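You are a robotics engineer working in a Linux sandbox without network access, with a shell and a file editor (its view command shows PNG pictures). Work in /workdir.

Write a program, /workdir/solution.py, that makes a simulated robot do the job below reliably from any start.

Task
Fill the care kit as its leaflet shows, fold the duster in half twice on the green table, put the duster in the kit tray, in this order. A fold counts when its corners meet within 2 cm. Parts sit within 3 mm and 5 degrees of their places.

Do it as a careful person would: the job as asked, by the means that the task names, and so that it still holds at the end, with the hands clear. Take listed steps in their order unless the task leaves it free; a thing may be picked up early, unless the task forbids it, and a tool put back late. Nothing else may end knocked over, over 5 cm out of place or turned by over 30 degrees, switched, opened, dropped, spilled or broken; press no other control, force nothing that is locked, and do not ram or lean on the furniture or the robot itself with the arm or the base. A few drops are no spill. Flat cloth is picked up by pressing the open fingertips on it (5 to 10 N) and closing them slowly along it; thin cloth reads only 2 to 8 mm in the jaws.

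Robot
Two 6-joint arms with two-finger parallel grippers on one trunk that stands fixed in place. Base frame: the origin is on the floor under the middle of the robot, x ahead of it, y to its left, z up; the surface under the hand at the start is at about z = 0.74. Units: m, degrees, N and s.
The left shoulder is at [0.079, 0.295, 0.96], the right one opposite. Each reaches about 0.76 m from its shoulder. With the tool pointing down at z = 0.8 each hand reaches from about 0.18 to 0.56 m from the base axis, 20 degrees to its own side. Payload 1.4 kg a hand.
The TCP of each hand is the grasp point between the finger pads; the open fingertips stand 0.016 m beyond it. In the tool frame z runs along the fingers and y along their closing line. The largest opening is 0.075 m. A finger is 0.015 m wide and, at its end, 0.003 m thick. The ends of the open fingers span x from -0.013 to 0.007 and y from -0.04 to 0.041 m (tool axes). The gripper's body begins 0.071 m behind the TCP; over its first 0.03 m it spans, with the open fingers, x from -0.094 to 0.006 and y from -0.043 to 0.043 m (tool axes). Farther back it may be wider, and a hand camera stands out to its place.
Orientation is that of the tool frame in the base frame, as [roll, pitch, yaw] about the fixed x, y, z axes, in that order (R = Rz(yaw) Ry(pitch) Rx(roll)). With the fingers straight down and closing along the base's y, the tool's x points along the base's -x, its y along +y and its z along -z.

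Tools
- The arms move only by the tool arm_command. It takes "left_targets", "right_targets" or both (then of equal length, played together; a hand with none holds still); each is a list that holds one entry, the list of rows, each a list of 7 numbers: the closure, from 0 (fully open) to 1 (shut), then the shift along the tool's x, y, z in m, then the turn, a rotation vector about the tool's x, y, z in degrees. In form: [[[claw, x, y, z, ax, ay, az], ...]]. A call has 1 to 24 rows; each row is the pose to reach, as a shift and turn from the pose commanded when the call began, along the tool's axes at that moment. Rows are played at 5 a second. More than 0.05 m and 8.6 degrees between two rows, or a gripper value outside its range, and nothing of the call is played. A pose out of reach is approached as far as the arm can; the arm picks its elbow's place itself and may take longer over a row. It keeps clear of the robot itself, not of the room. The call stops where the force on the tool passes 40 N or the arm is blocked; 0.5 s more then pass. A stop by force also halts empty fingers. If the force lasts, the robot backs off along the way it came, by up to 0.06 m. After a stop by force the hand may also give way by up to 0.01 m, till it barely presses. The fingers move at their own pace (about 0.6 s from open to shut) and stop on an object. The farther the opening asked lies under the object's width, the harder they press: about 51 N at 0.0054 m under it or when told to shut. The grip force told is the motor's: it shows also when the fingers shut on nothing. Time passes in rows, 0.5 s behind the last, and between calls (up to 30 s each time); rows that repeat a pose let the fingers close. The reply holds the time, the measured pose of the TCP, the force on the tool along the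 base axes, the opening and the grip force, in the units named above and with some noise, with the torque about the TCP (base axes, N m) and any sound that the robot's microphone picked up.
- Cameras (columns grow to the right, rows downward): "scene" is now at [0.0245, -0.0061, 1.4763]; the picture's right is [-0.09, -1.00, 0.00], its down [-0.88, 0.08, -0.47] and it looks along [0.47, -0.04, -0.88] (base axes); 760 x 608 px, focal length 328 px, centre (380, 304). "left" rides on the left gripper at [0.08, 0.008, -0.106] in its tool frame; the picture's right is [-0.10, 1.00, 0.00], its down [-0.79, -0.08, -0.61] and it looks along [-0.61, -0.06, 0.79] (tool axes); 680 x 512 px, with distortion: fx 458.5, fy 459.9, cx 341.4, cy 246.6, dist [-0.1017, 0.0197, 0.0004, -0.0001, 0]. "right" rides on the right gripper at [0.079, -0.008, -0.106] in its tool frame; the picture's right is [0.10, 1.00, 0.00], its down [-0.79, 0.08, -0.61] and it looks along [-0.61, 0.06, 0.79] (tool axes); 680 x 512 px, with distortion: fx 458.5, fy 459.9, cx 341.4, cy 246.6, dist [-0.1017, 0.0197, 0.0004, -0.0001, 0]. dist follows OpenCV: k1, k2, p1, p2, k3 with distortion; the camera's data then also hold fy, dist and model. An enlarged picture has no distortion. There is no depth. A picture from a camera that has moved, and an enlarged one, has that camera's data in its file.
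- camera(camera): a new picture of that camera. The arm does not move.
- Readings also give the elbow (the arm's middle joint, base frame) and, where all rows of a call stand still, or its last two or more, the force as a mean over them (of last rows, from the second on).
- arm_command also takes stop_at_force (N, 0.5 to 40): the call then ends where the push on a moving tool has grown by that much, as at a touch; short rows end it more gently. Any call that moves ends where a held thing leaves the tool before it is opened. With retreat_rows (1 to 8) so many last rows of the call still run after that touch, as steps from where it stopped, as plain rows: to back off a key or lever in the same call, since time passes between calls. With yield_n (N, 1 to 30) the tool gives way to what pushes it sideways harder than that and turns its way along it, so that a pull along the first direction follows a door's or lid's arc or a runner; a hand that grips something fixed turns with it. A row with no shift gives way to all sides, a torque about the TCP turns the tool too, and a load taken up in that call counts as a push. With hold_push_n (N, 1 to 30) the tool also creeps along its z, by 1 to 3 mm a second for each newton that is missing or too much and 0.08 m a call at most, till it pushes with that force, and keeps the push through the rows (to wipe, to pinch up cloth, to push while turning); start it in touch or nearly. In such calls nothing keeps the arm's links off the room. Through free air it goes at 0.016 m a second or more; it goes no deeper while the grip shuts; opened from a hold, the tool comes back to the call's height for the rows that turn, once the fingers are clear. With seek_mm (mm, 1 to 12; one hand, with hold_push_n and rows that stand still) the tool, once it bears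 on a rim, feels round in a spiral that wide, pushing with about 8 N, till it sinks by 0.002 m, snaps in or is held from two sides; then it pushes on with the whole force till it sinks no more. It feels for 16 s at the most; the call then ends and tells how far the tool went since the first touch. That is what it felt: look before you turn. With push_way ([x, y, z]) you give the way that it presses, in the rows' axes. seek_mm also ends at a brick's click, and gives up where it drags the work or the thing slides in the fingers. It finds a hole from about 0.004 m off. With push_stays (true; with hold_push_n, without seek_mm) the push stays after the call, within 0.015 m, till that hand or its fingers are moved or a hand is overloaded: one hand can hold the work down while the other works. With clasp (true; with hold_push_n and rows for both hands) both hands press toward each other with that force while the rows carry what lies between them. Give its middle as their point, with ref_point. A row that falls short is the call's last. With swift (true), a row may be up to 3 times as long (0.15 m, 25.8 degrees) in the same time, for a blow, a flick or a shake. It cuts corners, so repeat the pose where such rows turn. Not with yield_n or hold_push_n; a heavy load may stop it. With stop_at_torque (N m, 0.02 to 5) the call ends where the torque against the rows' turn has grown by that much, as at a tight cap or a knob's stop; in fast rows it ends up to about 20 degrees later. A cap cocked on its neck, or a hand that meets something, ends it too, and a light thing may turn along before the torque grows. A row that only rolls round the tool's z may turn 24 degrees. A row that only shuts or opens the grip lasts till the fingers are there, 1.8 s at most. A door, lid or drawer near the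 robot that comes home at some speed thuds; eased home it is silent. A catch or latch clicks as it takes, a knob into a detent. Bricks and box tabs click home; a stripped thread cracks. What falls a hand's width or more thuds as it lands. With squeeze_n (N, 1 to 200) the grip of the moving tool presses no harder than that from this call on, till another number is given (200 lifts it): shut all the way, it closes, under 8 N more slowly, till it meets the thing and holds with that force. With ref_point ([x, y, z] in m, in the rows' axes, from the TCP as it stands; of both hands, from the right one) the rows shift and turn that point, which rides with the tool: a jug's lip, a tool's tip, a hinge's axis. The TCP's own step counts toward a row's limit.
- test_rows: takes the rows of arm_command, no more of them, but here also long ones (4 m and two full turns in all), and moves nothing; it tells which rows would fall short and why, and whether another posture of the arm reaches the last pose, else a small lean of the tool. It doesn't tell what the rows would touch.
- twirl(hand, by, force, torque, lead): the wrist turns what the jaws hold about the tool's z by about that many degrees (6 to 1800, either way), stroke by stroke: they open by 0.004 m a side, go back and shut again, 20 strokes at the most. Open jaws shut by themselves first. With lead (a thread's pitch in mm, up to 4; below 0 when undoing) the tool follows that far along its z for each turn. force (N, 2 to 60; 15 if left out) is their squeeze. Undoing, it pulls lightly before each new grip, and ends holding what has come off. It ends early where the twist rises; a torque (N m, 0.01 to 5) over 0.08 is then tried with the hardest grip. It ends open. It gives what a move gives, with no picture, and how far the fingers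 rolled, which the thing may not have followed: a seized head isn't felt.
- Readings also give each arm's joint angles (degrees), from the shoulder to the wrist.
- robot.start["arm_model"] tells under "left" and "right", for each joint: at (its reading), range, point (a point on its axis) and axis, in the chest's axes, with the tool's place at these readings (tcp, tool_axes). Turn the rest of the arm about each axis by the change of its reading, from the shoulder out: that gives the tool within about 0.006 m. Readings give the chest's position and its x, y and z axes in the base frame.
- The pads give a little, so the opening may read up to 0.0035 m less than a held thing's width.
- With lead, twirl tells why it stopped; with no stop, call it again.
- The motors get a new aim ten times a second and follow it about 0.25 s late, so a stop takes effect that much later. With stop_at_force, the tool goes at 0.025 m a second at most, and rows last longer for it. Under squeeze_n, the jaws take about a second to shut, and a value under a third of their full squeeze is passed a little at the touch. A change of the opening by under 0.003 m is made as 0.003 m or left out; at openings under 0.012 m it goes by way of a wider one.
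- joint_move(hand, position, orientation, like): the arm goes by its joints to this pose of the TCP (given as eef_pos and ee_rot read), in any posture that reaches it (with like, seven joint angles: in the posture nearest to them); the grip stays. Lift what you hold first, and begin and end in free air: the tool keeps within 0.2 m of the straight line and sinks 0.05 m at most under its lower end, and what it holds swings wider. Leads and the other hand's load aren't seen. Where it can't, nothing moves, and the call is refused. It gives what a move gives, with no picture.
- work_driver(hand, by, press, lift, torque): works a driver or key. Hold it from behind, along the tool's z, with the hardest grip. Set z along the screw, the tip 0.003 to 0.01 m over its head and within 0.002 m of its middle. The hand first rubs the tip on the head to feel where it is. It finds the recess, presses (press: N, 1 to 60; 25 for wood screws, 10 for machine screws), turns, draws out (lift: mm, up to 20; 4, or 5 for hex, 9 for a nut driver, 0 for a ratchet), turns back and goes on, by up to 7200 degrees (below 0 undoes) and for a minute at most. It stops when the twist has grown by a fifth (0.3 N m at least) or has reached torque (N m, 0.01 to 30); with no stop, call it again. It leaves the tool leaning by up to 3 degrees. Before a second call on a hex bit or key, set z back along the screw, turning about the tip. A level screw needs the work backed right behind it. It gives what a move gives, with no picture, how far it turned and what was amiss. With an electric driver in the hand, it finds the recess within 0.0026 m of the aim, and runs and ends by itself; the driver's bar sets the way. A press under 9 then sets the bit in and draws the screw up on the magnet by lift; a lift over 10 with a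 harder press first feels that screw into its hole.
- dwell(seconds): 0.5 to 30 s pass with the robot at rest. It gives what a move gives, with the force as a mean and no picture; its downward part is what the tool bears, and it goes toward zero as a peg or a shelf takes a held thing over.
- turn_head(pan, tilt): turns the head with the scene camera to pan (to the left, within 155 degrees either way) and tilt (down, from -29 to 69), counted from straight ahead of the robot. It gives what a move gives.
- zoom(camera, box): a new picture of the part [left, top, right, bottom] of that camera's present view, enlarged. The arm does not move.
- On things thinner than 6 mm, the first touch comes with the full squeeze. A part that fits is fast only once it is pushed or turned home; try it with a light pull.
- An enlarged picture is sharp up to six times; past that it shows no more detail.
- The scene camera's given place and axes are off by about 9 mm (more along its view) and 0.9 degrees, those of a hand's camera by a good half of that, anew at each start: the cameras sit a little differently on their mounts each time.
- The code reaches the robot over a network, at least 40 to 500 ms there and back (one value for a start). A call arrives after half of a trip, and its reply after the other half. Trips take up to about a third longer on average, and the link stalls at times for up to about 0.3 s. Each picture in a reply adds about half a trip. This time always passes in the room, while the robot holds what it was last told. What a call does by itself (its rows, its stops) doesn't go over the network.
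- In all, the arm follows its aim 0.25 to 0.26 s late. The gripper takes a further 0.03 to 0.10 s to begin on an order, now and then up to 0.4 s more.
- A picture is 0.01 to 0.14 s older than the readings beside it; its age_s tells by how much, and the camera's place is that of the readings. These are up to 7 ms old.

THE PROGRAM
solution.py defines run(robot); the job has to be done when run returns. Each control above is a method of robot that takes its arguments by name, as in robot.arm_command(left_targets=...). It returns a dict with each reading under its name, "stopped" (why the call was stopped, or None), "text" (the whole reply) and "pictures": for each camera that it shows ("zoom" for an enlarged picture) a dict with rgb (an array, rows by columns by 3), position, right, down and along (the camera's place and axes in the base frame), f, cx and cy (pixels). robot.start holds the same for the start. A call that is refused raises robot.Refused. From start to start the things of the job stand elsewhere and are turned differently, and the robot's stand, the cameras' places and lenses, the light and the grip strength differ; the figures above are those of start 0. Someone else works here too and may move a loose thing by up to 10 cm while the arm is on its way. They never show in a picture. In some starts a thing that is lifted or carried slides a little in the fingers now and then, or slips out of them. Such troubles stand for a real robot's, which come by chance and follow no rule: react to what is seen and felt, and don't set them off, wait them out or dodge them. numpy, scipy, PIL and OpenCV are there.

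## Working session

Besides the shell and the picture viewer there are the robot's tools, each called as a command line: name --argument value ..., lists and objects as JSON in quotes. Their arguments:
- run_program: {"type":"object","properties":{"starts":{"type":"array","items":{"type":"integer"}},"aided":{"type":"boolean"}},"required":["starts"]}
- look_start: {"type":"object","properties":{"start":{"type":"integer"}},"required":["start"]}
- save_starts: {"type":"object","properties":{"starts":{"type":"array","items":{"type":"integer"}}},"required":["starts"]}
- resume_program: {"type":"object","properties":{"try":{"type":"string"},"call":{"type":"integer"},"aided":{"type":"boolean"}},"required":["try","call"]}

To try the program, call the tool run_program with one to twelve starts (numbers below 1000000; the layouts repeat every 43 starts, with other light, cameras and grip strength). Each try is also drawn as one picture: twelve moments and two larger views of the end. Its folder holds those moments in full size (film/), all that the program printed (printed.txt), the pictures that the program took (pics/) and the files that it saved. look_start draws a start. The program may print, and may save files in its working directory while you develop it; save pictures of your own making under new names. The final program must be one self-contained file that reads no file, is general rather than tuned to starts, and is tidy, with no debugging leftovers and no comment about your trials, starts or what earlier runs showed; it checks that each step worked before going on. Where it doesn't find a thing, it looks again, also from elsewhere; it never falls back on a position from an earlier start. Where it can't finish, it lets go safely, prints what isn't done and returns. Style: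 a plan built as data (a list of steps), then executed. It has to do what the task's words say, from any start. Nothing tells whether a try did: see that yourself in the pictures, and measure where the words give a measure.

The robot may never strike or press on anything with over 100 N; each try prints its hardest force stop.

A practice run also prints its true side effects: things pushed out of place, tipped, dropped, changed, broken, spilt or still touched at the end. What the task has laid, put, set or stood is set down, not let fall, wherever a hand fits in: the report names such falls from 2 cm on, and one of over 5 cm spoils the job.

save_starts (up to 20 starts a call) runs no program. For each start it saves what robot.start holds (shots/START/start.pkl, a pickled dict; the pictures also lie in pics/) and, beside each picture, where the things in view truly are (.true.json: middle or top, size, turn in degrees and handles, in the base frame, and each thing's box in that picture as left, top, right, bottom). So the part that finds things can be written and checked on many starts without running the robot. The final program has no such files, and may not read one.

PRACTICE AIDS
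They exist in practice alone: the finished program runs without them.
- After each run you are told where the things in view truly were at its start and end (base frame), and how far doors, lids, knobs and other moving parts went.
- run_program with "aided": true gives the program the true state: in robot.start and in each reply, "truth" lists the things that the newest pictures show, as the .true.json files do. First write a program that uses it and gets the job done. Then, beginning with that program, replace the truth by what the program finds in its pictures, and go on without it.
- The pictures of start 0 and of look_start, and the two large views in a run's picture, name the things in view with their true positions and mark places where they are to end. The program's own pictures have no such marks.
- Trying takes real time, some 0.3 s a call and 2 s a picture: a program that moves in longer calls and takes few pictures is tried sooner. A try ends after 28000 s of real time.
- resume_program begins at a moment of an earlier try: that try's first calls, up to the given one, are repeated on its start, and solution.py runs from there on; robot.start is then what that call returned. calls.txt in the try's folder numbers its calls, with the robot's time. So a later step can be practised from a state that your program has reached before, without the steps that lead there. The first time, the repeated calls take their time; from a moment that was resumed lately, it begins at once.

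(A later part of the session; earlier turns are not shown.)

```bash
cd /workdir && cat src/a_head.py src/b_geom.py src/c_view.py
```

```text
"""Fill the care kit as its leaflet shows, fold the duster twice and lay it in the kit tray."""
from collections import namedtuple

import cv2
import numpy as np
from scipy import ndimage
from scipy.spatial.transform import Rotation

# ---------------------------------------------------------------- geometry

UP = np.array([0.0, 0.0, 1.0])
TABLE_Z = 0.74


def unit(v):
    v = np.asarray(v, float)
    return v / np.maximum(np.linalg.norm(v, axis=-1, keepdims=True), 1e-12)


def norm(v):
    return np.linalg.norm(v, axis=-1)


def at_height(p, z):
    return np.array([p[0], p[1], z])


def flat(v):
    return at_height(v, 0.0)


def bearing(v):
    return np.degrees(np.arctan2(v[1], v[0]))


def turned(rotvec):
    return cv2.Rodrigues(np.asarray(rotvec, float))[0]


def about_z(degrees):
    return turned(UP * np.radians(degrees))


def rotvec_of(matrix):
    return Rotation.from_matrix(matrix).as_rotvec()


def segment(a, b, n):
    """Points along a straight edge, with their tangents."""
    a, b = np.asarray(a, float), np.asarray(b, float)
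    return a + (b - a) * (np.arange(n)[:, None] + 0.5) / n, np.tile(unit(b - a), (n, 1))


def arc(centre, radius, n, start=0.0, end=2 * np.pi, axes=np.eye(3)):
    """Points along a circular edge, with their tangents."""
    a = (start + (np.arange(n) + 0.5) / n * (end - start))[:, None]
    return (centre + radius * (np.cos(a) * axes[0] + np.sin(a) * axes[1]),
            np.cos(a) * axes[1] - np.sin(a) * axes[0])


def joined(edges):
    return np.vstack([e[0] for e in edges]), np.vstack([e[1] for e in edges])


def slopes(function, x, steps):
    """How a function changes along each of the steps, as columns."""
    value = function(x)
    return np.stack([(function(x + step * 1e-3) - value) / 1e-3 for step in steps], 1)


def solve(residuals, x, mean, spread, scale, rounds=4):
    """Robust Gauss-Newton fit of x under a Gaussian prior, given as deviations or as a covariance.

    Returns x and its covariance.
    """
    root = np.diag(spread) if np.ndim(spread) == 1 else np.linalg.cholesky(spread)
    x, firmness = np.array(x, float), np.eye(len(x))
    for _ in range(rounds):
        r = residuals(x)
        if not len(r):
            break
        jacobian = slopes(residuals, x, root.T)
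        weighted = jacobian.T / (scale ** 2 + r ** 2)
        firmness = weighted @ jacobian + np.eye(len(x))
        x -= root @ np.linalg.solve(firmness, weighted @ r + np.linalg.solve(root, x - mean))
    return x, root @ np.linalg.solve(firmness, root.T)


class Pose(namedtuple("Pose", "at axes")):
    """A place and an attitude; the columns of `axes` are the frame's x, y and z."""

    def shifted(self, by):
        return Pose(self.at + by, self.axes)

    def raised_to(self, z):
        return Pose(at_height(self.at, max(z, self.at[2])), self.axes)

    def outward(self, points):
        return self.at + np.asarray(points) @ self.axes.T

    def inward(self, points):
        return (np.asarray(points) - self.at) @ self.axes

    def turned_about(self, point, turn):
        return Pose(point + turn @ (self.at - point), turn @ self.axes)

    def toward(self, other, share):
        return Pose(self.at + (other.at - self.at) * share,
                    self.axes @ turned(rotvec_of(self.axes.T @ other.axes) * share))

    def gap(self, other):
        """The shift and the rotation vector that lead to the other pose, in this one's axes."""
        return np.r_[self.inward(other.at), rotvec_of(self.axes.T @ other.axes)]


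def attitude(heading, lean):
    """The tool pointing down, its tip leaning toward the heading, its closing line level."""
    return about_z(heading) @ turned([0.0, np.radians(180 - lean), 0.0])


def placing(tool_point, at, axes):
    """The pose that brings a point of the tool to a place."""
    return Pose(at - axes @ tool_point, axes)

# ---------------------------------------------------------------- pictures

class View:
    """A picture and its camera. The columns of `axes` are right, down and along.

    `tones` holds log brightness and the log ratios of red and of blue to green, less the colour cast.
    """

    def __init__(self, picture, cast=(0.0, 0.0)):
        self.rgb = np.asarray(picture["rgb"], np.float32)
        self.eye = np.array(picture["position"], float)
        self.axes = Rotation.from_matrix(np.array([picture[k] for k in ("right", "down", "along")]).T).as_matrix()
        self.focal = np.array([picture["f"], picture.get("fy", picture["f"])])
        self.centre = np.array([picture["cx"], picture["cy"]]) - 0.5
        self.lens = np.array(picture.get("dist", (0.0, 0.0)), float)[:2]
        self.size = np.array(self.rgb.shape[1::-1])
        self.smooth = cv2.GaussianBlur(self.rgb, (0, 0), 0.9)
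        red, green, blue = np.log(cv2.GaussianBlur(self.rgb, (0, 0), 1.2) + 8).transpose(2, 0, 1)
        self.tones = np.dstack([green, red - green - cast[0], blue - green - cast[1]]).astype(np.float32)

    def placed(self, eye, axes):
        view = object.__new__(View)
        view.__dict__.update(self.__dict__, eye=eye, axes=axes)
        return view

    def nudged(self, x):
        """The same picture, its camera shifted and turned along its own axes."""
        return self.placed(self.eye + self.axes @ x[:3], self.axes @ turned(x[3:6]))

    def bend(self, n):
        r2 = np.minimum((n * n).sum(-1, keepdims=True), 2.0)
        return 1 + self.lens[0] * r2 + self.lens[1] * r2 * r2

    def project(self, points):
        v = (np.asarray(points) - self.eye) @ self.axes
        n = v[..., :2] / np.maximum(v[..., 2:], 1e-3)
        return n * self.bend(n) * self.focal + self.centre

    def ray(self, pixels):
        n = seen = (np.asarray(pixels, float) - self.centre) / self.focal
        for _ in range(6):
            n = seen / self.bend(n)
        return np.concatenate([n, np.ones_like(n[..., :1])], -1) @ self.axes.T

    def on_plane(self, pixels, z):
        ray = self.ray(pixels)
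        return self.eye + ray * (z - self.eye[2]) / np.minimum(ray[..., 2:], -1e-3)

    def shows(self, pixels, margin=2):
        return ((pixels >= margin) & (pixels < self.size - 1 - margin)).all(-1)

    def pixels_per_mm(self, point):
        return self.focal[0] * 1e-3 / ((point - self.eye) @ self.axes[:, 2])

    def normals(self, points, tangents):
        """Where edge points appear, and the direction across the edge there."""
        pixels = self.project(points)
        along = unit(self.project(points + tangents * 1e-4) - pixels)
        return pixels, np.stack([-along[:, 1], along[:, 0]], 1)


def sample(image, pixels):
    """The image's values at a two-dimensional array of pixels."""
    pixels = np.clip(pixels, -1, 4000).astype(np.float32)
    parts = [cv2.remap(image, pixels[i:i + 30000], None, cv2.INTER_LINEAR, borderMode=cv2.BORDER_REPLICATE)
             for i in range(0, len(pixels), 30000)]
    return np.concatenate(parts).reshape(*pixels.shape[:2], -1)


def largest_patch(mask):
    count, labels, stats, _ = cv2.connectedComponentsWithStats(mask.astype(np.uint8))
    return labels == 1 + stats[1:, cv2.CC_STAT_AREA].argmax() if count > 1 else np.zeros(mask.shape, bool)


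def border(mask):
    """The pixels round a mask's largest patch, in order."""
    contours = cv2.findContours(mask.astype(np.uint8), cv2.RETR_EXTERNAL, cv2.CHAIN_APPROX_NONE)[0]
    return max(contours, key=cv2.contourArea)[:, 0].astype(float) if contours else np.zeros((0, 2))


Edges = namedtuple("Edges", "index pixels normals")


def find_edges(view, points, tangents, reach, image=None, free=None):
    """For each point of a model edge, the strongest edge in the picture within `reach` pixels across it."""
    image = view.smooth if image is None else image
    pixels, normals = view.normals(points, tangents)
    offsets = np.arange(-reach - 0.5, reach + 0.6, 0.5)
    profile = sample(image, pixels[:, None] + normals[:, None] * offsets[:, None])
    slope = norm(profile[:, 2:] - profile[:, :-2])
    peak = np.clip(slope.argmax(1), 1, slope.shape[1] - 2)
    before, top, after = (slope[np.arange(len(peak)), peak + k] for k in (-1, 0, 1))
    offset = offsets[peak + 1] + 0.25 * (before - after) / np.minimum(before - 2 * top + after, -1e-6)
    good = (top >= before) & (top >= after) & (top > 1.5) & view.shows(pixels, reach + 1)
    if free is not None:
        good &= sample(free, pixels[:, None])[:, 0, 0] > 0.5
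    return Edges(np.flatnonzero(good), (pixels + normals * offset[:, None])[good], normals[good])


def misfit(view, points, edges):
    """How many pixels the model's points lie off the edges found for them."""
    return ((view.project(points[edges.index]) - edges.pixels) * edges.normals).sum(1)


def best_shift(view, points, tangents, reach, image=None, free=None):
    """The shift in pixels that lays a model's edges best on the picture's."""
    image = view.smooth if image is None else image
    pixels, normals = view.normals(points, tangents)
    step = max(1.5, reach / 25)
    image = cv2.GaussianBlur(image, (0, 0), step / 1.5)
    steps = np.arange(-reach, reach + 0.1, step)
    shifts = np.stack(np.meshgrid(steps, steps), -1).reshape(-1, 1, 2)
    at = pixels + shifts
    across = norm(sample(image, at + normals * step) - sample(image, at - normals * step))
    along = norm(sample(image, at + normals[:, ::-1] * (step, -step)) - sample(image, at - normals[:, ::-1] * (step, -step)))
    worth = (across - along) / (across + along + 12) * view.shows(at)
    if free is not None:
        worth *= sample(free, at)[..., 0]
    return shifts[worth.sum(1).argmax(), 0]
```

```bash
cd /workdir && cat src/d_things.py src/e_arm.py
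```

```text
# ---------------------------------------------------------------- table and duster

TABLE_SIZE = np.array([0.616, 0.897])
TABLE_TONE = np.array([-0.12, -0.12])
DUSTER_SIDE = 0.323
DUSTER_Z = TABLE_Z + 0.001


def colour_cast(view):
    """The camera's colour cast, judged by the green table top."""
    pixels = np.stack(np.meshgrid(*(np.arange(0, n, 4) for n in view.size)), -1)
    level, red, blue = view.tones[::4, ::4].transpose(2, 0, 1)
    spot = view.on_plane(pixels, TABLE_Z)
    table = ((np.abs(spot[..., 0] - 0.53) < 0.3) & (np.abs(spot[..., 1]) < 0.55) & (level > 4.2)
             & (np.abs(red + blue + 0.26) < 0.09) & (np.abs(red - blue - 0.03) < 0.25))
    if table.sum() < 50:
        return np.zeros(2)
    return np.array([np.median(red[table]), np.median(blue[table])]) - TABLE_TONE


def greenness(view):
    """About 1 on the green table, lit or in shadow, and 0 on everything else."""
    red, blue = view.tones[..., 1], view.tones[..., 2]
    return np.clip((-red - blue - 0.09) / 0.1, 0, 1) * np.clip((0.22 - red + blue) / 0.1, 0, 1)


def yellowness(view):
    """About 1 on the yellow duster and 0 on the table, the tray and the robot."""
    red, blue = view.tones[..., 1], view.tones[..., 2]
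    return np.clip((-blue - 0.27) / 0.14, 0, 1) * np.clip((-red - blue - 0.27) / 0.1, 0, 1)


def table_corners(place):
    signs = np.array([[-1, 1], [-1, -1], [1, -1], [1, 1]])
    corners = np.c_[signs * TABLE_SIZE / 2, np.zeros(4)] @ about_z(np.degrees(place[2])).T
    return corners + (place[0], place[1], TABLE_Z)


def table_edges(place, near_side=True):
    c = table_corners(place)
    return joined([segment(c[i], c[(i + 1) % 4], 80) for i in range(0 if near_side else 1, 4)])


def find_table(view):
    """The table's middle and turn, roughly, or None."""
    cell, best = 0.005, (0.25, None)
    inner, outer = (np.round((TABLE_SIZE + grown) / cell / 2).astype(int) * 2 for grown in (0.0, 0.06))
    band = np.pad(np.pad(np.zeros(inner - 12), 6, constant_values=1), 6, constant_values=-1).astype(np.float32)
    grid = np.stack(np.meshgrid(np.arange(-0.1, 1.3, cell), np.arange(-0.9, 0.9, cell), [TABLE_Z], indexing="ij"), -1)[:, :, 0]
    for turn in range(-20, 21, 2):
        spots = grid @ about_z(turn).T
        score = cv2.matchTemplate(sample(greenness(view), view.project(spots))[..., 0], band, cv2.TM_CCORR)
        score /= (band > 0).sum()
        if score.max() > best[0]:
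            row, column = np.array(np.unravel_index(score.argmax(), score.shape)) + outer // 2
            best = score.max(), np.r_[spots[row, column, :2], np.radians(turn)]
    return best[1]


def fit_table(wide, close, place):
    """Lays the table's rim on its pictures. Returns the table's place and the scene camera's mounting error.

    The robot's stand may hide the near side, so that side counts only at the end, and only where it agrees.
    """
    mean = np.r_[np.zeros(6), place]
    sigma = np.r_[0.005, 0.005, 0.009, [0.009] * 3, 0.1, 0.1, 0.1]
    x, green = mean, {id(view): greenness(view) for view in [wide] + close}
    for views, reach, near_side in (([wide], 9, False), ([wide], 4, False), (close, 6, False), (close, 3, False),
                                    (close, 5, True), (close, 3, True)):
        points, tangents = table_edges(x[6:], near_side)
        seen = []
        for view in views:
            edges = find_edges(view.nudged(x), points, tangents, reach, green[id(view)] * 100)
            sides = edges.pixels[:, None] + edges.normals[:, None] * np.array([-7, -4, 4, 7])[:, None]
            across = sample(green[id(view)], sides)[..., 0] if len(sides) else np.zeros((0, 4))
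            clean = (across[:, :2].min(1) > 0.7) & (across[:, 2:].max(1) < 0.4)
            seen.append((view, Edges(*(part[clean] for part in edges))))

        def residuals(x):
            points = table_edges(x[6:], near_side)[0]
            return np.concatenate([misfit(view.nudged(x), points, edges) for view, edges in seen])

        x = solve(residuals, x, mean, sigma, reach / 3)[0]
    return x[6:], x[:6], int((np.abs(residuals(x)) < 1).sum())


def duster_rim(view, z=DUSTER_Z):
    """The duster's outline on the table, anticlockwise with a point every 4 mm, or None."""
    mask = cv2.morphologyEx((yellowness(view) > 0.5).astype(np.uint8), cv2.MORPH_OPEN, np.ones((3, 3)))
    pixels = border(mask)
    if len(pixels) < 100:
        return None
    points = ndimage.gaussian_filter1d(view.on_plane(pixels, z), 2, axis=0, mode="wrap")
    way = np.r_[0, np.cumsum(norm(np.diff(points, axis=0)))]
    points = np.stack([np.interp(np.arange(0, way[-1], 0.004), way, c) for c in points.T], 1)
    tangents = unit(np.roll(points, -1, 0) - np.roll(points, 1, 0))
    edges = find_edges(view, points, tangents, 3)
    points[edges.index] = view.on_plane(edges.pixels, z)
    return points, tangents



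def duster_corners(rim):
    """The four corners on an outline: near left, near right, far right, far left."""
    points = rim[0]
    turn = (cv2.minAreaRect((points[:, :2] * 1000).astype(np.float32))[2] + 45) % 90 - 45
    corners = []
    for way in (135, 225, 315, 45):
        tip = (points @ about_z(turn + way)[:, 0]).argmax()
        sides = [points[(tip + sign * np.arange(2, 7)) % len(points), :2] for sign in (-1, 1)]
        normals = np.array([np.linalg.svd(side - side.mean(0))[2][1] for side in sides])
        offsets = [normal @ (side.mean(0) - points[tip, :2]) for normal, side in zip(normals, sides)]
        step = np.linalg.lstsq(normals, offsets, rcond=0.3)[0]
        corners.append(points[tip] + np.r_[step, 0.0] * (norm(step) < 0.006))
    return np.array(corners)


def fingertip_pixels(view, expected):
    """Where the two dark fingertips end in a picture that has the duster behind them, or None."""
    level, tips = view.smooth.max(2), []
    for column, row in expected.astype(int):
        left, top = max(column - 110, 0), max(row - 110, 0)
        window = level[top:row + 130, left:column + 110]
        dark, light = np.percentile(window, 3), np.median(window[:40])
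        rows, columns = np.nonzero(largest_patch(window < (2 * dark + light) / 3))
        if light < 1.7 * dark or len(rows) < 500 or rows.min() < 5:
            return None
        tips.append([left + columns[rows <= rows.min() + 4].mean(), top + rows.min() - 1.0])
    return np.array(tips)


def contrast(view):
    """The picture as colour more than brightness, so that shadows count for little."""
    return view.tones * np.float32([25, 150, 150])


def fit_edges(view, prior, edges, free, least=40):
    """The nudge that lays known edges on a picture and its covariance, or None if too few of them match."""
    colours = contrast(view)
    wander = view.focal[0] * np.sqrt(np.trace(prior[3:, 3:]) + np.trace(prior[:3, :3]) / 0.3 ** 2)
    x = np.zeros(6)
    if wander > 15:
        shift = best_shift(view, *edges, min(3 * wander, 90), colours, free)
        x[3:5] = shift[::-1] * (1, -1) / view.focal
    for reach in [r for r in (20, 13, 9) if r < 2 * wander] + [6, 4, 3]:
        found = find_edges(view.nudged(x), *edges, reach, colours if reach > 4 else None, free)
        x, spread = solve(lambda x: misfit(view.nudged(x), edges[0], found), x, np.zeros(6), prior, reach / 3)
    matching = (np.abs(misfit(view.nudged(x), edges[0], found)) < 1.2).sum()
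    if matching < max(least, 0.6 * len(found.index)):
        return None
    return x, np.linalg.inv((np.linalg.inv(spread) + 7 * np.linalg.inv(prior)) / 8)


# ---------------------------------------------------------------- the arms

WIDEST = 0.075
WRIST = np.array([-0.044, 0.0, -0.1663])
UPPER_ARM, FOREARM, WRIST_LINK, SHOULDER_OUT = 0.264, 0.2522, 0.074, 0.02
FINGERTIP = np.array([0.003, 0.0, 0.016])
TIP_CORNERS = np.array([[0.005, -0.0392, 0.016], [0.005, 0.0392, 0.016]])
# A finger's sections from its tip back: z, thickness, and x of its two edges.
FINGER = np.array([[0.016, 0.0035, -0.003, 0.006], [0.011, 0.0045, -0.008, 0.006],
                   [-0.010, 0.0085, -0.022, 0.006], [-0.054, 0.025, -0.052, 0.006], [-0.071, 0.027, -0.066, 0.006]])

# What the readings leave out, and how large each part of it may be.
JOINTS, SAG, BASE_SHIFT, BASE_TURN, LINKS, MOUNT = (slice(a, b) for a, b in
                                                    ((0, 6), (6, 9), (9, 12), (12, 15), (15, 18), (18, 24)))
BIAS_SPREAD = np.r_[0.012, 0.025, 0.025, 0.045, 0.035, 0.035, 0.035, 0.06, 0.1,
                    0.014, 0.01, 0.005, 0.007, 0.014, 0.007, [0.002] * 3, [0.004] * 3, [0.007] * 3]
PLAY = np.diag(np.r_[[0.0006] * 3, [0.002] * 3] ** 2)


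def finger_points(opening, side):
    """Points all over one finger, in the tool frame."""
    z = np.r_[np.arange(0.016, -0.02, -0.004), np.arange(-0.02, -0.072, -0.0085)]
    thick, back, front = (np.interp(-z, -FINGER[:, 0], column) for column in FINGER.T[1:])
    return np.vstack([np.c_[back + (front - back) * a, side * (opening / 2 + thick * b), z]
                      for a in np.linspace(0, 1, 6) for b in (0, 1)])


def box_points(low, high, pitch=0.012):
    return np.stack(np.meshgrid(*(np.linspace(a, b, 2 + int((b - a) / pitch)) for a, b in zip(low, high))), -1).reshape(-1, 3)


class Arm:
    """One arm. Its readings are some degrees off, so it learns their bias from what its camera sees."""

    def __init__(self, name, start):
        self.name, self.side = name, 1 if name == "left" else -1
        self.base = np.array([0.06, 0.3 * self.side, 0.96])
        self.bias, self.doubt = np.zeros(len(BIAS_SPREAD)), np.diag(BIAS_SPREAD ** 2)
        self.opening = WIDEST
        self.update(start)

    def update(self, reply):
        angles = reply[self.name + "_ee_rot"]
        self.reading = Pose(np.array(reply[self.name + "_eef_pos"], float),
                            Rotation.from_euler("xyz", angles, degrees=True).as_matrix())
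        self.width = reply[self.name + "_gripper_width"]
        self.force = np.array(reply[self.name + "_ft_force"], float)

    def skeleton(self, reading):
        """Shoulder, elbow, the two wrist joints, and the axis that the arm bends about."""
        wrist = reading.outward(WRIST)
        ahead = unit(flat(wrist - self.base))
        across = np.cross(UP, ahead)
        pitch = wrist - WRIST_LINK * unit(reading.axes[:, 2] - across * (reading.axes[:, 2] @ across))
        shoulder = self.base + SHOULDER_OUT * ahead
        span, line = norm(pitch - shoulder), unit(pitch - shoulder)
        along = (span ** 2 + UPPER_ARM ** 2 - FOREARM ** 2) / (2 * span)
        elbow = shoulder + line * along + np.cross(line, across) * np.sqrt(max(UPPER_ARM ** 2 - along ** 2, 0.0))
        return shoulder, elbow, pitch, wrist, across

    def true(self, reading, bias=None):
        """Where the tool is when it reads so."""
        bias = self.bias if bias is None else bias
        *chain, across = self.skeleton(reading)
        links = unit(np.diff(chain, axis=0))
        axes = UP, across, across, across, np.cross(across, links[2]), reading.axes[:, 2]
        weight = reading.outward([-0.03, 0.0, -0.11])
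        turns = bias[JOINTS].copy()
        turns[1:4] += bias[SAG] * ((weight - chain[:3]) @ np.cross(across, UP))
        pose = reading.shifted(bias[LINKS] @ links)
        for point, axis, turn in reversed(list(zip([self.base, *chain, chain[3]], axes, turns))):
            pose = pose.turned_about(point, turned(axis * turn))
        return pose.turned_about(self.base, turned(bias[BASE_TURN])).shifted(bias[BASE_SHIFT])

    def aim(self, pose):
        """What the tool has to read to be at a pose."""
        reading = pose
        for _ in range(3):
            got = self.true(reading)
            reading = Pose(reading.at + pose.at - got.at, pose.axes @ got.axes.T @ reading.axes)
        return reading

    @property
    def pose(self):
        return self.true(self.reading)

    def leeway(self, pose):
        """How far a pose is inside the arm's limits, a degree of a joint counting as 2 mm. Below 0 it is outside."""
        reading = self.aim(pose)
        shoulder, elbow, pitch, wrist, across = self.skeleton(reading)
        link, forearm, span = unit(wrist - pitch), unit(pitch - elbow), norm(pitch - shoulder)
        bend = np.degrees(np.arctan2(np.cross(forearm, link) @ across, forearm @ link))
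        roll = np.degrees(np.arccos(np.clip(reading.axes[:, 0] @ np.cross(across, link), -1, 1)))
        return min(UPPER_ARM + FOREARM - span, span - 0.13, norm(flat(wrist - self.base)) - 0.09,
                   0.002 * (88 - abs(bend - 13.8)), 0.002 * (118 - roll))

    def reaches(self, pose, spare=0.01):
        return self.leeway(pose) > spare

    def drawn_in(self, pose):
        """The pose, moved toward the arm's base as far as its reach requires."""
        inward = unit(flat(self.base - pose.at))
        nearer = (pose.shifted(inward * way) for way in np.arange(0, 0.2, 0.004))
        return next((p for p in nearer if self.reaches(p)), pose)

    def heading_to(self, point):
        return bearing(point - self.base)

    def camera(self, view, bias):
        """Where the camera was that took a picture at the present reading."""
        tool = self.true(self.reading, bias)
        axes = tool.axes @ turned(bias[MOUNT][3:]) @ self.reading.axes.T @ view.axes
        return Pose(tool.outward(self.reading.inward(view.eye) + bias[MOUNT][:3]), axes)

    def free_of_hand(self, view):
        """1 where the picture shows the room, 0 where it may show the hand itself."""
        free, pose = np.ones(view.size[::-1], np.float32), self.pose
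        shapes = [finger_points(self.width, side) for side in (-1, 1)]
        for shape in shapes + [box_points((-0.09, -0.068, -0.085), (0.008, 0.068, -0.062))]:
            hull = cv2.convexHull(np.round(view.project(pose.outward(shape))).astype(np.int32))
            cv2.fillConvexPoly(free, hull, 0.0)
            cv2.polylines(free, [hull], True, 0.0, int(6 * view.pixels_per_mm(pose.at)))
        return free

    def learn_tips(self, view, pixels):
        """Takes in where the corners of the open fingertips appear in a picture."""
        def residuals(bias):
            corners = self.true(self.reading, bias).outward(TIP_CORNERS)
            return (view.placed(*self.camera(view, bias)).project(corners) - pixels).ravel()

        for scale in (40.0, 8.0):
            bias = solve(residuals, self.bias, self.bias, self.doubt, scale, 8)[0]
        self.bias, self.doubt = solve(residuals, bias, self.bias, self.doubt, 1.5)

    def learn(self, view, fit):
        """Takes in a picture of known things and returns it in its true place, or None if they don't match.

        `fit` gets the picture where it should be and the covariance of that; it returns a nudge and its covariance.
        """
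        expected = self.camera(view, self.bias)
        slope = slopes(lambda bias: expected.gap(self.camera(view, bias)), self.bias, np.eye(len(self.bias)) * 0.01) / 0.01
        prior = slope @ self.doubt @ slope.T + PLAY
        view = view.placed(*expected)
        found = fit(view, prior)
        if found is None or found[0] @ np.linalg.solve(prior, found[0]) > 60:
            return None
        gain = self.doubt @ slope.T @ np.linalg.inv(prior)
        self.bias = self.bias + gain @ found[0]
        self.doubt = self.doubt - gain @ (prior - found[1]) @ gain.T
        return view.nudged(found[0])


# ---------------------------------------------------------------- moving and looking

ROWS_A_CALL = 24
TRAVEL_Z = 0.88


def row_count(start, end, step, degrees):
    gap = start.gap(end)
    return int(max(norm(gap[:3]) / step, np.degrees(norm(gap[3:])) / degrees)) + 1


class Trouble(Exception):
    """Something that the job needs has not worked."""


class Body:
    """The robot's controls, in true poses."""

    def __init__(self, robot):
        self.robot = robot
        self.left, self.right = self.arms = Arm("left", robot.start), Arm("right", robot.start)
        self.stopped = None

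    def call(self, control, **arguments):
        reply = getattr(self.robot, control)(**arguments)
        for arm in self.arms:
            arm.update(reply)
        self.stopped = reply["stopped"]

    def picture(self, camera, box=None):
        if box is None:
            return self.robot.camera(camera=camera)["pictures"][camera]
        return self.robot.zoom(camera=camera, box=[int(v) for v in box])["pictures"]["zoom"]

    def play(self, rows, **options):
        """Plays, for each arm, rows of (reading, opening). Returns whether they ran to their end."""
        while any(rows.values()):
            lead_in = max(row_count(arm.reading, steps[0][0], 0.045, 8) for arm, steps in rows.items())
            targets = {}
            for arm, steps in rows.items():
                steps[:1] = [(arm.reading.toward(steps[0][0], (i + 1) / lead_in), steps[0][1]) for i in range(lead_in)]
                gaps = [(arm.reading.gap(reading), opening) for reading, opening in steps[:ROWS_A_CALL]]
                targets[arm.name + "_targets"] = [[[float(1 - opening / WIDEST), *gap[:3].tolist(), *np.degrees(gap[3:]).tolist()]
                                                   for gap, opening in gaps]]
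                arm.opening = gaps[-1][1]
                del steps[:ROWS_A_CALL]
            self.call("arm_command", **targets, **options)
            if self.stopped:
                return False
        return True

    def move(self, paths, step=0.03, **options):
        """Takes each arm through its poses in straight lines, the arms in step with each other."""
        rows = {arm: [(arm.reading, arm.opening)] for arm in paths}
        for poses in zip(*paths.values()):
            legs = {arm: (rows[arm][-1][0], arm.aim(pose)) for arm, pose in zip(paths, poses)}
            count = max(row_count(a, b, step, 6.5) for a, b in legs.values())
            for arm, (a, b) in legs.items():
                rows[arm] += [(a.toward(b, (i + 1) / count), arm.opening) for i in range(count)]
        return self.play({arm: steps[1:] for arm, steps in rows.items()}, **options)

    def settle(self, poses, within=0.001, tries=3):
        """Corrects what the soft joints have left of a move."""
        for _ in range(tries):
            gaps = {arm: arm.pose.gap(pose) for arm, pose in poses.items()}
            off = {arm: [poses[arm]] for arm, gap in gaps.items() if norm(gap[:3]) + 0.06 * norm(gap[3:]) > within}
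            if not off or not self.move(off, step=0.01):
                return

    def grip(self, arms, opening, rows=1, **options):
        steps = {arm: [(arm.reading, w) for w in np.linspace(arm.opening, opening, rows + 1)[1:]] for arm in arms}
        return self.play(steps, **options)

    def travel(self, arm, pose, height=TRAVEL_Z):
        """Goes up, over everything on the table, and down to a pose. The wrist never rolls round by its back."""
        start, end = arm.pose.raised_to(height), pose.raised_to(height)
        ring = min(0.25, *(norm(flat(p.at - arm.base)) for p in (start, end)))
        swings = [arm.heading_to(p.at) for p in (start, end)]
        rolls = [(bearing(np.cross(p.axes[:, 1], UP)) - swing + 180) % 360 - 180 for p, swing in zip((start, end), swings)]
        upright = [Pose(p.at, about_z(-swing - roll) @ p.axes) for p, swing, roll in zip((start, end), swings, rolls)]
        path = []
        for share in np.linspace(0, 1, 5):
            at, axes = upright[0].toward(upright[1], share)
            at = at + unit(flat(at - arm.base)) * max(0.0, ring - norm(flat(at - arm.base)))
            path.append(arm.drawn_in(Pose(at, about_z(arm.heading_to(at) + np.interp(share, (0, 1), rolls)) @ axes)))
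        if not self.move({arm: path + [pose]}, step=0.04):
            raise Trouble(f"the {arm.name} arm was stopped on its way: {self.stopped}")

    def park(self, arm):
        """Takes an arm aside, out of the head's view of the table."""
        pose = Pose(arm.base + (0.07, 0.26 * arm.side, 0.02), attitude(75 * arm.side, 0))
        if norm(arm.pose.at - pose.at) > 0.05:
            self.travel(arm, pose)


def leaning(arm, tool_point, at, turn=0.0, least=0, most=56):
    """The least leaning pose within reach that brings a point of the tool to a place, or None."""
    for lean in range(least, most + 1, 2):
        pose = placing(tool_point, at, attitude(arm.heading_to(at) + turn, lean))
        if arm.reaches(pose):
            return pose
    return None
```

```bash
cd /workdir && cat src/g_cell.py dev/devx.py
```

```text
# ---------------------------------------------------------------- the workplace

HEAD_TILT = 54
# Where each hand looks at the duster from: ahead and outward of its middle, height, turn and lean.
SIGHTS = ((-0.10, 0.04, 0.97, 0, 0), (-0.03, 0.0, 0.93, 35, 10), (-0.14, 0.10, 0.89, 0, 28), (0.03, 0.10, 0.90, -30, 20),
          (0.08, 0.03, 0.88, 0, 30), (-0.06, -0.10, 0.88, 0, 14), (-0.10, 0.02, 0.88, -35, 4))


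class Cell(Body):
    """The robot with what it knows of its table."""

    def __init__(self, robot):
        super().__init__(robot)
        self.head = self.table = self.rim = None
        self.mount, self.casts = np.zeros(6), {}

    def from_head(self, at=None, half_width=0.28):
        """A picture from the head, whole or enlarged about a point."""
        box = None
        if at is not None:
            half = np.array([1.0, 0.8]) * half_width * 1000 * self.head.pixels_per_mm(at)
            middle = np.clip(self.head.project(at), half, self.head.size - half)
            box = np.r_[middle - half, middle + half]
        return View(self.picture("scene", box), self.casts["scene"]).nudged(self.mount)

    def from_hand(self, arm, box=None):
        """A picture from a hand, in the place that its readings give."""
        return View(self.picture(arm.name, box), self.casts.get(arm.name, (0.0, 0.0)))

    def survey_table(self):
        for arm in self.arms:
            self.park(arm)
        for pan, tilt in ((0, HEAD_TILT), (0, HEAD_TILT + 8), (10, HEAD_TILT), (-10, HEAD_TILT)):
            self.call("turn_head", pan=pan, tilt=tilt)
            picture = self.picture("scene")
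            self.casts["scene"] = colour_cast(View(picture))
            self.head, self.mount = View(picture, self.casts["scene"]), np.zeros(6)
            place = find_table(self.head)
            if place is None:
                continue
            close = [self.from_head(at_height(place, TABLE_Z) + (x, y, 0)) for x in (-0.16, 0.16) for y in (0.25, -0.25)]
            self.table, self.mount, matching = fit_table(self.head, close, place)
            if matching > 120:
                self.head = self.head.nudged(self.mount)
                return
        raise Trouble("the green table was not found")

    def survey_duster(self):
        rim = duster_rim(self.from_head())
        if rim is None:
            raise Trouble("the duster was not found")
        self.rim = duster_rim(self.from_head(rim[0].mean(0), 0.27))

    def landmarks(self):
        points, tangents = table_edges(self.table)
        open_side = (points[:, 0] < self.table[0]) | (points[:, 1] > self.table[1] + 0.2)
        return joined([self.rim, (points[open_side], tangents[open_side])])

    def sight(self, arm):
        """A picture from a hand, from which its arm learns where it truly is. None if nothing known is in it."""
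        return arm.learn(self.from_hand(arm),
                         lambda view, prior: fit_edges(view, prior, self.landmarks(), arm.free_of_hand(view)))

    def find_fingertips(self, arm):
        middle = self.rim[0].mean(0)
        for height, back in ((0.88, 0.08), (0.91, 0.1), (0.86, 0.04)):
            self.travel(arm, leaning(arm, np.zeros(3), at_height(middle - back * unit(flat(middle - arm.base)), height)))
            view = self.from_hand(arm, (150, 66, 530, 352))
            pixels = fingertip_pixels(view, view.project(arm.reading.outward(TIP_CORNERS)))
            if pixels is not None:
                return arm.learn_tips(view, pixels)
        raise Trouble(f"the {arm.name} fingertips could not be made out")

    def calibrate(self, arm):
        self.grip([arm], WIDEST)
        self.find_fingertips(arm)
        middle, seen = flat(self.rim[0].mean(0)), 0
        for ahead, outward, height, turn, lean in SIGHTS:
            pose = leaning(arm, np.zeros(3), middle + (ahead, outward * arm.side, height), turn * arm.side, lean)
            if pose is not None:
                self.travel(arm, pose)
                seen += self.sight(arm) is not None
        self.park(arm)
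        if seen < 4:
            raise Trouble(f"the {arm.name} hand's camera did not recognise the table")


import pickle, time
np.set_printoptions(precision=3,suppress=True,linewidth=170)
LAY={0: [0.423, 0.032, 0.535, -0.02], 1: [0.499, -0.004, 0.585, -0.07], 2: [0.413, 0.119, 0.535, 0.08], 3: [0.499, 0.02, 0.585, -0.02], 4: [0.439, 0.134, 0.535, 0.08], 5: [0.474, 0.029, 0.585, -0.02], 6: [0.479, 0.073, 0.585, 0.03], 7: [0.445, -0.034, 0.535, -0.07], 8: [0.434, 0.024, 0.535, -0.02], 9: [0.51, 0.149, 0.585, 0.08], 10: [0.489, 0.084, 0.585, 0.03], 11: [0.488, -0.079, 0.585, -0.12], 12: [0.475, -0.006, 0.585, -0.07], 13: [0.467, 0.133, 0.585, 0.08], 14: [0.537, 0.109, 0.635, 0.03], 15: [0.488, 0.064, 0.585, 0.03], 16: [0.4, 0.08, 0.485, 0.03], 17: [0.524, 0.063, 0.635, 0.03], 18: [0.504, 0.03, 0.585, -0.02], 19: [0.426, -0.011, 0.535, -0.07], 20: [0.42, 0.011, 0.535, -0.02], 21: [0.408, 0.133, 0.535, 0.08], 22: [0.378, 0.077, 0.485, 0.03], 23: [0.506, -0.032, 0.585, -0.07], 24: [0.457, 0.019, 0.585, -0.02], 25: [0.465, 0.018, 0.585, -0.02], 26: [0.427, -0.013, 0.535, -0.07], 27: [0.459, -0.087, 0.585, -0.12], 28: [0.435, 0.049, 0.535, -0.02], 29: [0.549, 0.019, 0.635, -0.02], 30: [0.452, 0.068, 0.535, 0.03], 31: [0.47, -0.03, 0.585, -0.07], 32: [0.539, 0.084, 0.635, 0.03], 33: [0.536, -0.031, 0.635, -0.07], 34: [0.5, 0.069, 0.585, 0.03], 35: [0.533, 0.014, 0.635, -0.02], 36: [0.497, 0.062, 0.585, 0.03], 37: [0.484, 0.116, 0.585, 0.03], 38: [0.487, 0.066, 0.585, 0.03], 39: [0.503, 0.123, 0.585, 0.08], 40: [0.422, -0.031, 0.535, -0.07], 41: [0.469, 0.074, 0.585, 0.03], 42: [0.528, 0.115, 0.635, 0.08]}
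def layout(robot):
    T=robot.start['truth']; k=[t for t in T if t['name']=='duster'][0]['centre'][:2]+[t for t in T if t['name']=='green table'][0]['top'][:2]
    return min(LAY,key=lambda s:norm(np.subtract(LAY[s],k)))
def to_map(c,P):
    t=c.true_table; return (np.array(P,float)-[t[0],t[1],0])@about_z(np.degrees(c.table[2])).T+[c.table[0],c.table[1],0]
def setup(robot,arms=(0,1)):
    c=Cell(robot); c.true_table=[t for t in robot.start['truth'] if t['name']=='green table'][0]['top']
    c.survey_table(); c.survey_duster()
    for i in arms: c.calibrate(c.arms[i])
    return c
def shot(c,at,w=0.25):
    half=np.array([1,.8])*w*1000*c.head.pixels_per_mm(at); m=c.head.project(at)
    return c.robot.zoom(camera='scene',box=[int(v) for v in np.r_[m-half,m+half]])['truth']
def cloth(c,tag,at=None,w=.25):
    T=shot(c,c.rim[0].mean(0) if at is None else at,w); t=[t for t in T if t['name']=='duster'][0]; C=to_map(c,t['own_corners'])
    print(tag,(C*1e3-[0,0,740]).round().astype(int).tolist(),'top',t['top_z'],'open',t['lies_open']); return C
def mm(v): return (np.asarray(v)*1e3).round(1).tolist()
import builtins, traceback
_log=open('log.txt','w')
def print(*a): builtins.print(*a,file=_log,flush=True)
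class Proxy:
    def __init__(s,r): s.r=r; s.start=r.start; s.Refused=r.Refused; s.f=open('replies.txt','w'); s.n=0
    def __getattr__(s,name):
        def call(**k):
            r=getattr(s.r,name)(**k); s.n+=1
            s.f.write(f"#{s.n} {name} { {a:(len(b[0]) if 'targets' in a else b) for a,b in k.items()} }\n")
            if name not in('camera','zoom'): s.f.write(r['text']+'\n')
            s.f.flush(); return r
        return call
def run(robot):
    t0=time.time()
    try: experiment(Proxy(robot))
    except Exception: print(traceback.format_exc()[-600:])
    print('real',round(time.time()-t0))
```

```bash
cd /workdir && cat dev/xd.py dev/x12.py; cat mk.sh lg.sh
```

```text
TIP=np.array([.005,0,.016])
def dirv(b): return about_z(b)[:,0]
def spread(C): return mm(max(norm(p-q) for p in C for q in C))
def ends(rim,M,u,band=.022):
    d=rim[0]-M; near=abs(d@np.cross(UP,u))<band; t=d@u
    return t[near&(t<0)].max(),t[near&(t>0)].min()
def tip_pose(at,heading,lean,way=UP,tilt=0):
    return placing(TIP,at,turned(np.cross(UP,way)*np.radians(tilt))@attitude(heading,lean))
CAM=box_points((.068,-.028,-.137),(.108,.028,-.097),.02); BODY=box_points((-.094,-.066,-.101),(.006,.066,-.071),.02)
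def room(c,a,p):
    pts=p.outward(np.vstack([CAM,BODY])); return min(a.leeway(p),np.maximum(pts[:,0]-.165,pts[:,2]-.84).min()+.006,pts[:,2].min()-.74)
def fit(c,ats,heads,lean,way=UP,tilt=0,leans=range(-6,37,6),tilts=(0,-12,12,-24,24,-36)):
    best=None
    for cost,l,t in sorted((abs(l-lean)+1.5*abs(t),l,tilt+t) for l in leans for t in tilts if abs(tilt+t)<=40):
        P={a:tip_pose(ats[a],heads[a],l,way,t) for a in ats}; m=min(room(c,a,p) for a,p in P.items())
        if best is None or m>best[0]: best=m,P,(l,t,round(m*1e3))
        if m>.012: break
    return best[1],best[2]
def pinch(c,poses,w=.037,force=6,shut=0):
    c.grip(list(poses),w)
    for arm,p in poses.items(): c.travel(arm,p.shifted(-p.axes[:,2]*.04),height=.84)
    low={a:p.shifted(UP*.009) for a,p in poses.items()}
    c.move({a:[p] for a,p in low.items()},step=.01); c.settle(low)
    way=np.mean([a.reading.axes.T@-UP for a in poses],0).tolist()
    c.grip(list(poses),w,6,hold_push_n=force,push_way=way); A=[mm(a.pose.outward(TIP)-p.outward(TIP)) for a,p in poses.items()]
    c.grip(list(poses),shut,int((w-shut)/.0033),hold_push_n=force,push_way=way)
    c.grip(list(poses),shut,2)
    print(' pressed',A,'w',[a.width for a in poses])
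def follow(c,W,**k):
    return c.move({a:[P[a] for P in W] for a in W[0]},**k)
def let_go(c,arms,way,w=.014):
    c.grip(arms,w,3)
    c.move({a:[a.drawn_in(a.pose.shifted(-a.pose.axes[:,2]*d+way*e)) for d,e in((.012,.003),(.05,.006))] for a in arms},step=.008)
def clear(c,arms):
    if len(arms)>1:
        d=unit(flat(c.left.pose.at-c.right.pose.at))
        c.move({a:[a.drawn_in(a.pose.shifted(UP*.03+d*a.side*.03+[0,.05*a.side,0]))] for a in arms})
    for a in sorted(arms,key=lambda a:a.pose.at[0]): c.park(a)
def plan1(c,C,phi=20,inset=.035,tilt=0,z=.008,drag=.02):
    mid={c.left:(C[0]+C[3])/2,c.right:(C[1]+C[2])/2}; ey=unit(flat(mid[c.left]-mid[c.right])); M=at_height(C.mean(0),TABLE_Z)
    at={a:at_height(mid[a]-a.side*ey*inset,TABLE_Z) for a in c.arms}; half=norm(at[c.left]-at[c.right])/2
    far=max(c.arms,key=lambda a:a.leeway(tip_pose(at[a],bearing(ey*a.side),0))+.02*a.side); a0=bearing(ey*far.side); phi*=far.side
    way=dirv(phi-90); S=np.array([max(.41,c.table[0]-.308+.155),.11 if far is c.left else max(0,c.table[1]+.04),TABLE_Z])
    end=S+way*.08+UP*z; top=end-way*(.17+drag)+UP*(.175-z)
    track=[(M,a0,0),(M+UP*.03,a0,0)]+[((M+UP*.175)*(1-k)+top*k,a0+(phi-a0)*j,0) for k,j in((.3,0),(.6,.33),(.85,.66),(1,1))]+[((top+end-way*drag)/2,phi,tilt/2),(end-way*drag+UP*drag*.3,phi,tilt),(end,phi,tilt)]
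    W=[];I=[];lean=6
    for i,(m,h,t) in enumerate(track):
        P,info=fit(c,{a:m+dirv(h)*half*(1 if a is far else -1) for a in c.arms},{a:h for a in c.arms},lean,dirv(h-90),t,**({'tilts':(0,)} if i<2 else {})); W.append(P); I.append(info); lean=info[0]
    print('far',far.name,I); return W,way
def fold1(c,**k):
    C=cloth(c,'start'); W,way=plan1(c,C,**k)
    pinch(c,W[0]); follow(c,W[1:6],step=.02); print(' up',[a.width for a in c.arms],c.stopped); cloth(c,'f1 up')
    follow(c,W[6:],step=.012); cloth(c,'f1 laid'); let_go(c,c.arms,way); clear(c,c.arms)
    C=cloth(c,'fold1'); F=np.array([way,np.cross(UP,way)]); print('GAPS',mm(F@(C[0]-C[3])),mm(F@(C[1]-C[2]))); return C,way
def strip_frame(c,way):
    c.survey_duster(); K=duster_corners(c.rim); K=K[np.argsort(K@way)]; op,cl=K[:2].mean(0),K[2:].mean(0)
    M=at_height((op+cl)/2,TABLE_Z); u=unit(flat(cl-op)); t0,t1=ends(c.rim,M,u)
    print('strip',mm([t0,t1,norm(K[0]-K[1]),norm(K[2]-K[3])]),'skew',round(bearing(u)-bearing(way))); return M,u,t0,t1
def fold2(c,C,way,w=.037,force=6,lean=30,io=.03,ic=.025,tilt=0,z=.01,drag=.02,sign=1,ex=.42,ey=0.,release=True,held=None):
    M,u,t0,t1=held or strip_frame(c,way); n=np.cross(UP,u); print(' truth mid off',mm([((C[0]+C[1])/2-M)@n,((C[2]+C[3])/2-M)@n]))
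    at={c.right:M+u*(t1-ic),c.left:M+u*(t0+io)}; half=norm(at[c.left]-at[c.right])/2; M=(at[c.left]+at[c.right])/2; a0=bearing(u)
    way=np.array([sign,0,0.]); end=np.array([max(ex,c.table[0]-.308+.11)+.08*sign,ey,TABLE_Z+z]); top=end-way*(.17+drag)+UP*(.175-z)
    track=[(M,a0,0),(M+UP*.03,a0,0)]+[((M+UP*.175)*(1-k)+top*k,a0+(-90-a0)*j,0) for k,j in((.3,0),(1,1))]+[((top+end-way*drag)/2,-90,tilt/2),(end-way*drag+UP*drag*.3,-90,tilt),(end,-90,tilt)]
    W=[];I=[]
    for i,(m,h,t) in enumerate(track):
        P,info=fit(c,{a:m-dirv(h)*half*a.side for a in c.arms},{c.left:h,c.right:h+180},lean,dirv(h+90)*sign,t,leans=(lean,),**({'tilts':(0,)} if i<2 else {})); W.append(P); I.append(info[1:])
    print(' plan',I); held or pinch(c,W[0],w,force); D=cloth(c,'pinched')
    print(' gath',mm([[abs((D[i]-C[i])@n) for i in(0,1)],[abs((D[i]-C[i])@n) for i in(3,2)]]))
    follow(c,W[1:4],step=.02); print(' up',[a.width for a in c.arms],c.stopped,spread(cloth(c,'f2 up')))
    follow(c,W[4:],step=.012); C=cloth(c,'f2 laid'); print(' laid',spread(C))
    if release:
        let_go(c,c.arms,way,.018); clear(c,c.arms); C=cloth(c,'fold2',end-way*.08,.18); print('SPREAD',spread(C),mm((C-C.mean(0))[:,:2]))
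    return C,way
def facing1(c,inset=.03,tilt=0,z=.008,drag=.02,lean=12,sign=1,pull=0,x=.41):
    C=cloth(c,'start'); mid={c.left:(C[0]+C[3])/2,c.right:(C[1]+C[2])/2}; ey=unit(flat(mid[c.left]-mid[c.right])); M=at_height(C.mean(0),TABLE_Z)
    half=norm(mid[c.left]-mid[c.right])/2-inset; a0=bearing(-ey); way=np.array([sign,0,0.])
    end=np.array([c.table[0]-.308+.19+.08*sign,max(0,c.table[1]+.045),TABLE_Z+z]); top=end-way*(.17+drag)+UP*(.175-z)
    track=[(M,a0,0),(M+UP*.03,a0,0)]+[((M+UP*.175)*(1-k)+top*k,a0+(-90-a0)*j,0) for k,j in((.3,0),(1,1))]+[((top+end-way*drag)/2,-90,tilt/2),(end-way*drag+UP*drag*.3,-90,tilt),(end,-90,tilt)]
    W=[];I=[]
    for i,(m,h,t) in enumerate(track):
        P,info=fit(c,{a:m-dirv(h)*(half+pull*(i>1))*a.side for a in c.arms},{c.left:h,c.right:h+180},lean,dirv(h+90)*sign,t,leans=(lean,),**({'tilts':(0,)} if i<2 else {})); W.append(P); I.append(info[1:])
    print(' plan',I); pinch(c,W[0]); follow(c,W[1:4],step=.02); C=cloth(c,'f1 up'); print(' hang',mm(C[0]-C[3]),mm(C[1]-C[2]))
    follow(c,W[4:],step=.012); C=cloth(c,'f1 laid'); print(' laid',mm(C[0]-C[3])[:2],mm(C[1]-C[2])[:2]); let_go(c,c.arms,way); clear(c,c.arms)
    C=cloth(c,'fold1'); print('GAPS',mm(C[0]-C[3])[:2],mm(C[1]-C[2])[:2]); return C,way
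def truth_cloth(c,at):
    m=c.head.project(at); T=c.robot.zoom(camera='scene',box=[int(v) for v in np.r_[m-(120,96),m+(120,96)]])['truth']; t=[t for t in T if t['name']=='duster'][0]
    return to_map(c,t['own_corners'])

def spin(c,C,mode,force=3,w=.075,r=.10,rows=18):
    c.survey_duster(); K=duster_corners(c.rim); M=at_height(K.mean(0),TABLE_Z); h=bearing(K[3]+K[2]-K[0]-K[1]); turn=90-h
    if mode=='one':
        a=c.right; c.grip([a],w); P={a:fit(c,{a:M},{a:h},6,tilts=(0,))[0][a]}
        path=lambda k:{a:P[a].turned_about(M,about_z(turn*k))}
    else:
        c.grip(c.arms,w); u=dirv(h+90)
        path=lambda k:{a:tip_pose(M+dirv(h+90+turn*k)*r*a.side,(h-90*a.side)*(1-k)+(-20 if a is c.left else 75)*k,20) for a in c.arms}; P=path(0)
    for a,p in P.items(): c.travel(a,p.shifted(UP*.03),height=.84)
    c.move({a:[p.shifted(UP*.006)] for a,p in P.items()},step=.01); pw=np.mean([a.reading.axes.T@-UP for a in P],0).tolist()
    c.grip(list(P),w,7,hold_push_n=force,push_way=pw); dz={a:(a.pose.outward(TIP)-P[a].outward(TIP))[2] for a in P}
    c.play({a:[(a.aim(path(k)[a].shifted(UP*dz[a])),w) for k in np.linspace(0,1,rows+1)[1:]] for a in P},hold_push_n=force,push_way=pw)
    print(' spun',c.stopped,mm(list(dz.values())),[mm(a.pose.outward(TIP)-path(1)[a].outward(TIP)) for a in P]); cloth(c,'spun')
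    c.move({a:[a.pose.shifted(UP*.04)] for a in P},step=.01); clear(c,list(P))
    C=cloth(c,'turned'); print('GAPS',mm(C[0]-C[3])[:2],mm(C[1]-C[2])[:2],'angle',round(bearing(C[1]+C[2]-C[0]-C[3])),'len',mm(norm(C[1]-C[0]))); return C,np.array([0,-1.,0])
def rect(c):
    c.survey_duster(); K=duster_corners(c.rim)
    if norm(K[0]-K[1])<norm(K[1]-K[2]): K=np.roll(K,1,0)
    return at_height(K.mean(0),TABLE_Z),unit(flat(K[1]+K[2]-K[0]-K[3])),K
def spin1(c,way,force,w=.075):
    a=c.right
    for k in range(3):
        M,u,K=rect(c); n=np.cross(UP,u); way=n*np.sign(n@way); turn=(-90-bearing(way)+180)%360-180
        if abs(turn)<7: break
        goal=np.array([c.table[0]-.308+.185,max(-.02,c.table[1]-.02) if k else M[1],TABLE_Z]); h=bearing(-way)
        c.grip([a],w); P=fit(c,{a:M},{a:h},12,tilts=(0,),leans=(12,18,24))[0][a]; path=lambda k:P.turned_about(M,about_z(turn*k)).shifted((goal-M)*k)
        c.travel(a,P.shifted(UP*.03),height=.84); c.move({a:[P.shifted(UP*.006)]},step=.01); pw=(a.reading.axes.T@-UP).tolist()
        c.grip([a],w,7,hold_push_n=force,push_way=pw); dz=(a.pose.outward(TIP)-P.outward(TIP))[2]; rows=int(min(24,max(6,abs(turn)/3.8,norm(goal-M)/.005)))
        c.play({a:[(a.aim(path(k).shifted(UP*dz)),w) for k in np.linspace(0,1,rows+1)[1:]]},hold_push_n=force,push_way=pw)
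        c.move({a:[a.pose.shifted(UP*.04)]},step=.01); clear(c,[a]); way=about_z(turn)@way
        C=cloth(c,'turned'); F=np.array([unit(C[0]-C[1]),np.cross(UP,unit(C[0]-C[1]))]); print(' spin',force,'gaps',mm(F@(C[0]-C[3])),mm(F@(C[1]-C[2])),'angle',round(bearing(C[1]+C[2]-C[0]-C[3])),'len',mm(norm(C[1]-C[0])))
    return C,way
def unpinch(c,arms,force=4):
    way=np.mean([a.reading.axes.T@-UP for a in arms],0).tolist()
    c.grip(arms,.008,1); c.grip(arms,.008,4,hold_push_n=force,push_way=way); c.grip(arms,.075,12,hold_push_n=force,push_way=way)
    c.move({a:[a.pose.shifted(UP*.025)] for a in arms},step=.01)
def repinch(c,poses,w,force,rows=None):
    c.grip(list(poses),w); low={a:p.shifted(UP*.009) for a,p in poses.items()}
    c.move({a:[p.shifted(UP*.012),p] for a,p in low.items()},step=.01); c.settle(low,tries=2)
    way=np.mean([a.reading.axes.T@-UP for a in poses],0).tolist()
    c.grip(list(poses),w,6,hold_push_n=force,push_way=way)
    c.grip(list(poses),0,rows or int(w/.0033),hold_push_n=force,push_way=way); c.grip(list(poses),0,2)
def experiment(robot):
    s=layout(robot); c=setup(robot); i=[0,8,30,26,20,28].index(s)
    C,way=facing1(c,tilt=36,sign=-1,inset=.025,lean=16); C,way=spin1(c,way,(6,9,12)[i%3])
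    M,u,t0,t1=strip_frame(c,way); n=np.cross(UP,u); C0=C; M0=C.mean(0)
    T=[(.075,4,None),(.075,8,None),(.075,14,None),(.058,8,None),(.037,14,None),(.075,8,8)]
    for k in range(5):
        w,f,rows=T[(i+k)%6]; m=M+flat(C.mean(0)-M0)
        P={c.right:tip_pose(m+u*(t1-.025),bearing(-u),30),c.left:tip_pose(m+u*(t0+.03),bearing(u),30)}
        if k==0:
            for a,p in P.items(): c.travel(a,p.shifted(-p.axes[:,2]*.04),height=.84)
        repinch(c,P,w,f,rows); D=truth_cloth(c,M); g=(D-C)@n*[1,-1,-1,1]
        print('T',w,f,rows,'len0',mm([(C[1]-C[0])@n,(C[2]-C[3])@n]),'bot',mm(g[[0,1]]),'top',mm(g[[3,2]]),'w',[a.width for a in P])
        if k<2: c.from_hand(c.left)
        if k<4: unpinch(c,list(P)); C=truth_cloth(c,M)
    fold2(c,C,way,tilt=30,sign=-1,held=(m,u,t0,t1))
#!/bin/sh
cd /workdir; cat src/*.py dev/devx.py "$@" > solution.py; python3 -m py_compile solution.py
#!/bin/sh
# lg.sh run [pattern-to-drop]
for d in /workdir/runs/$1_start*; do echo "== ${d##*start}"; grep -v "^start\|^real${2:+\\|$2}" $d/log.txt | cut -c1-220; grep -h "out of reach\|stopped in" $d/replies.txt | cut -c1-150 | head -3; done
```

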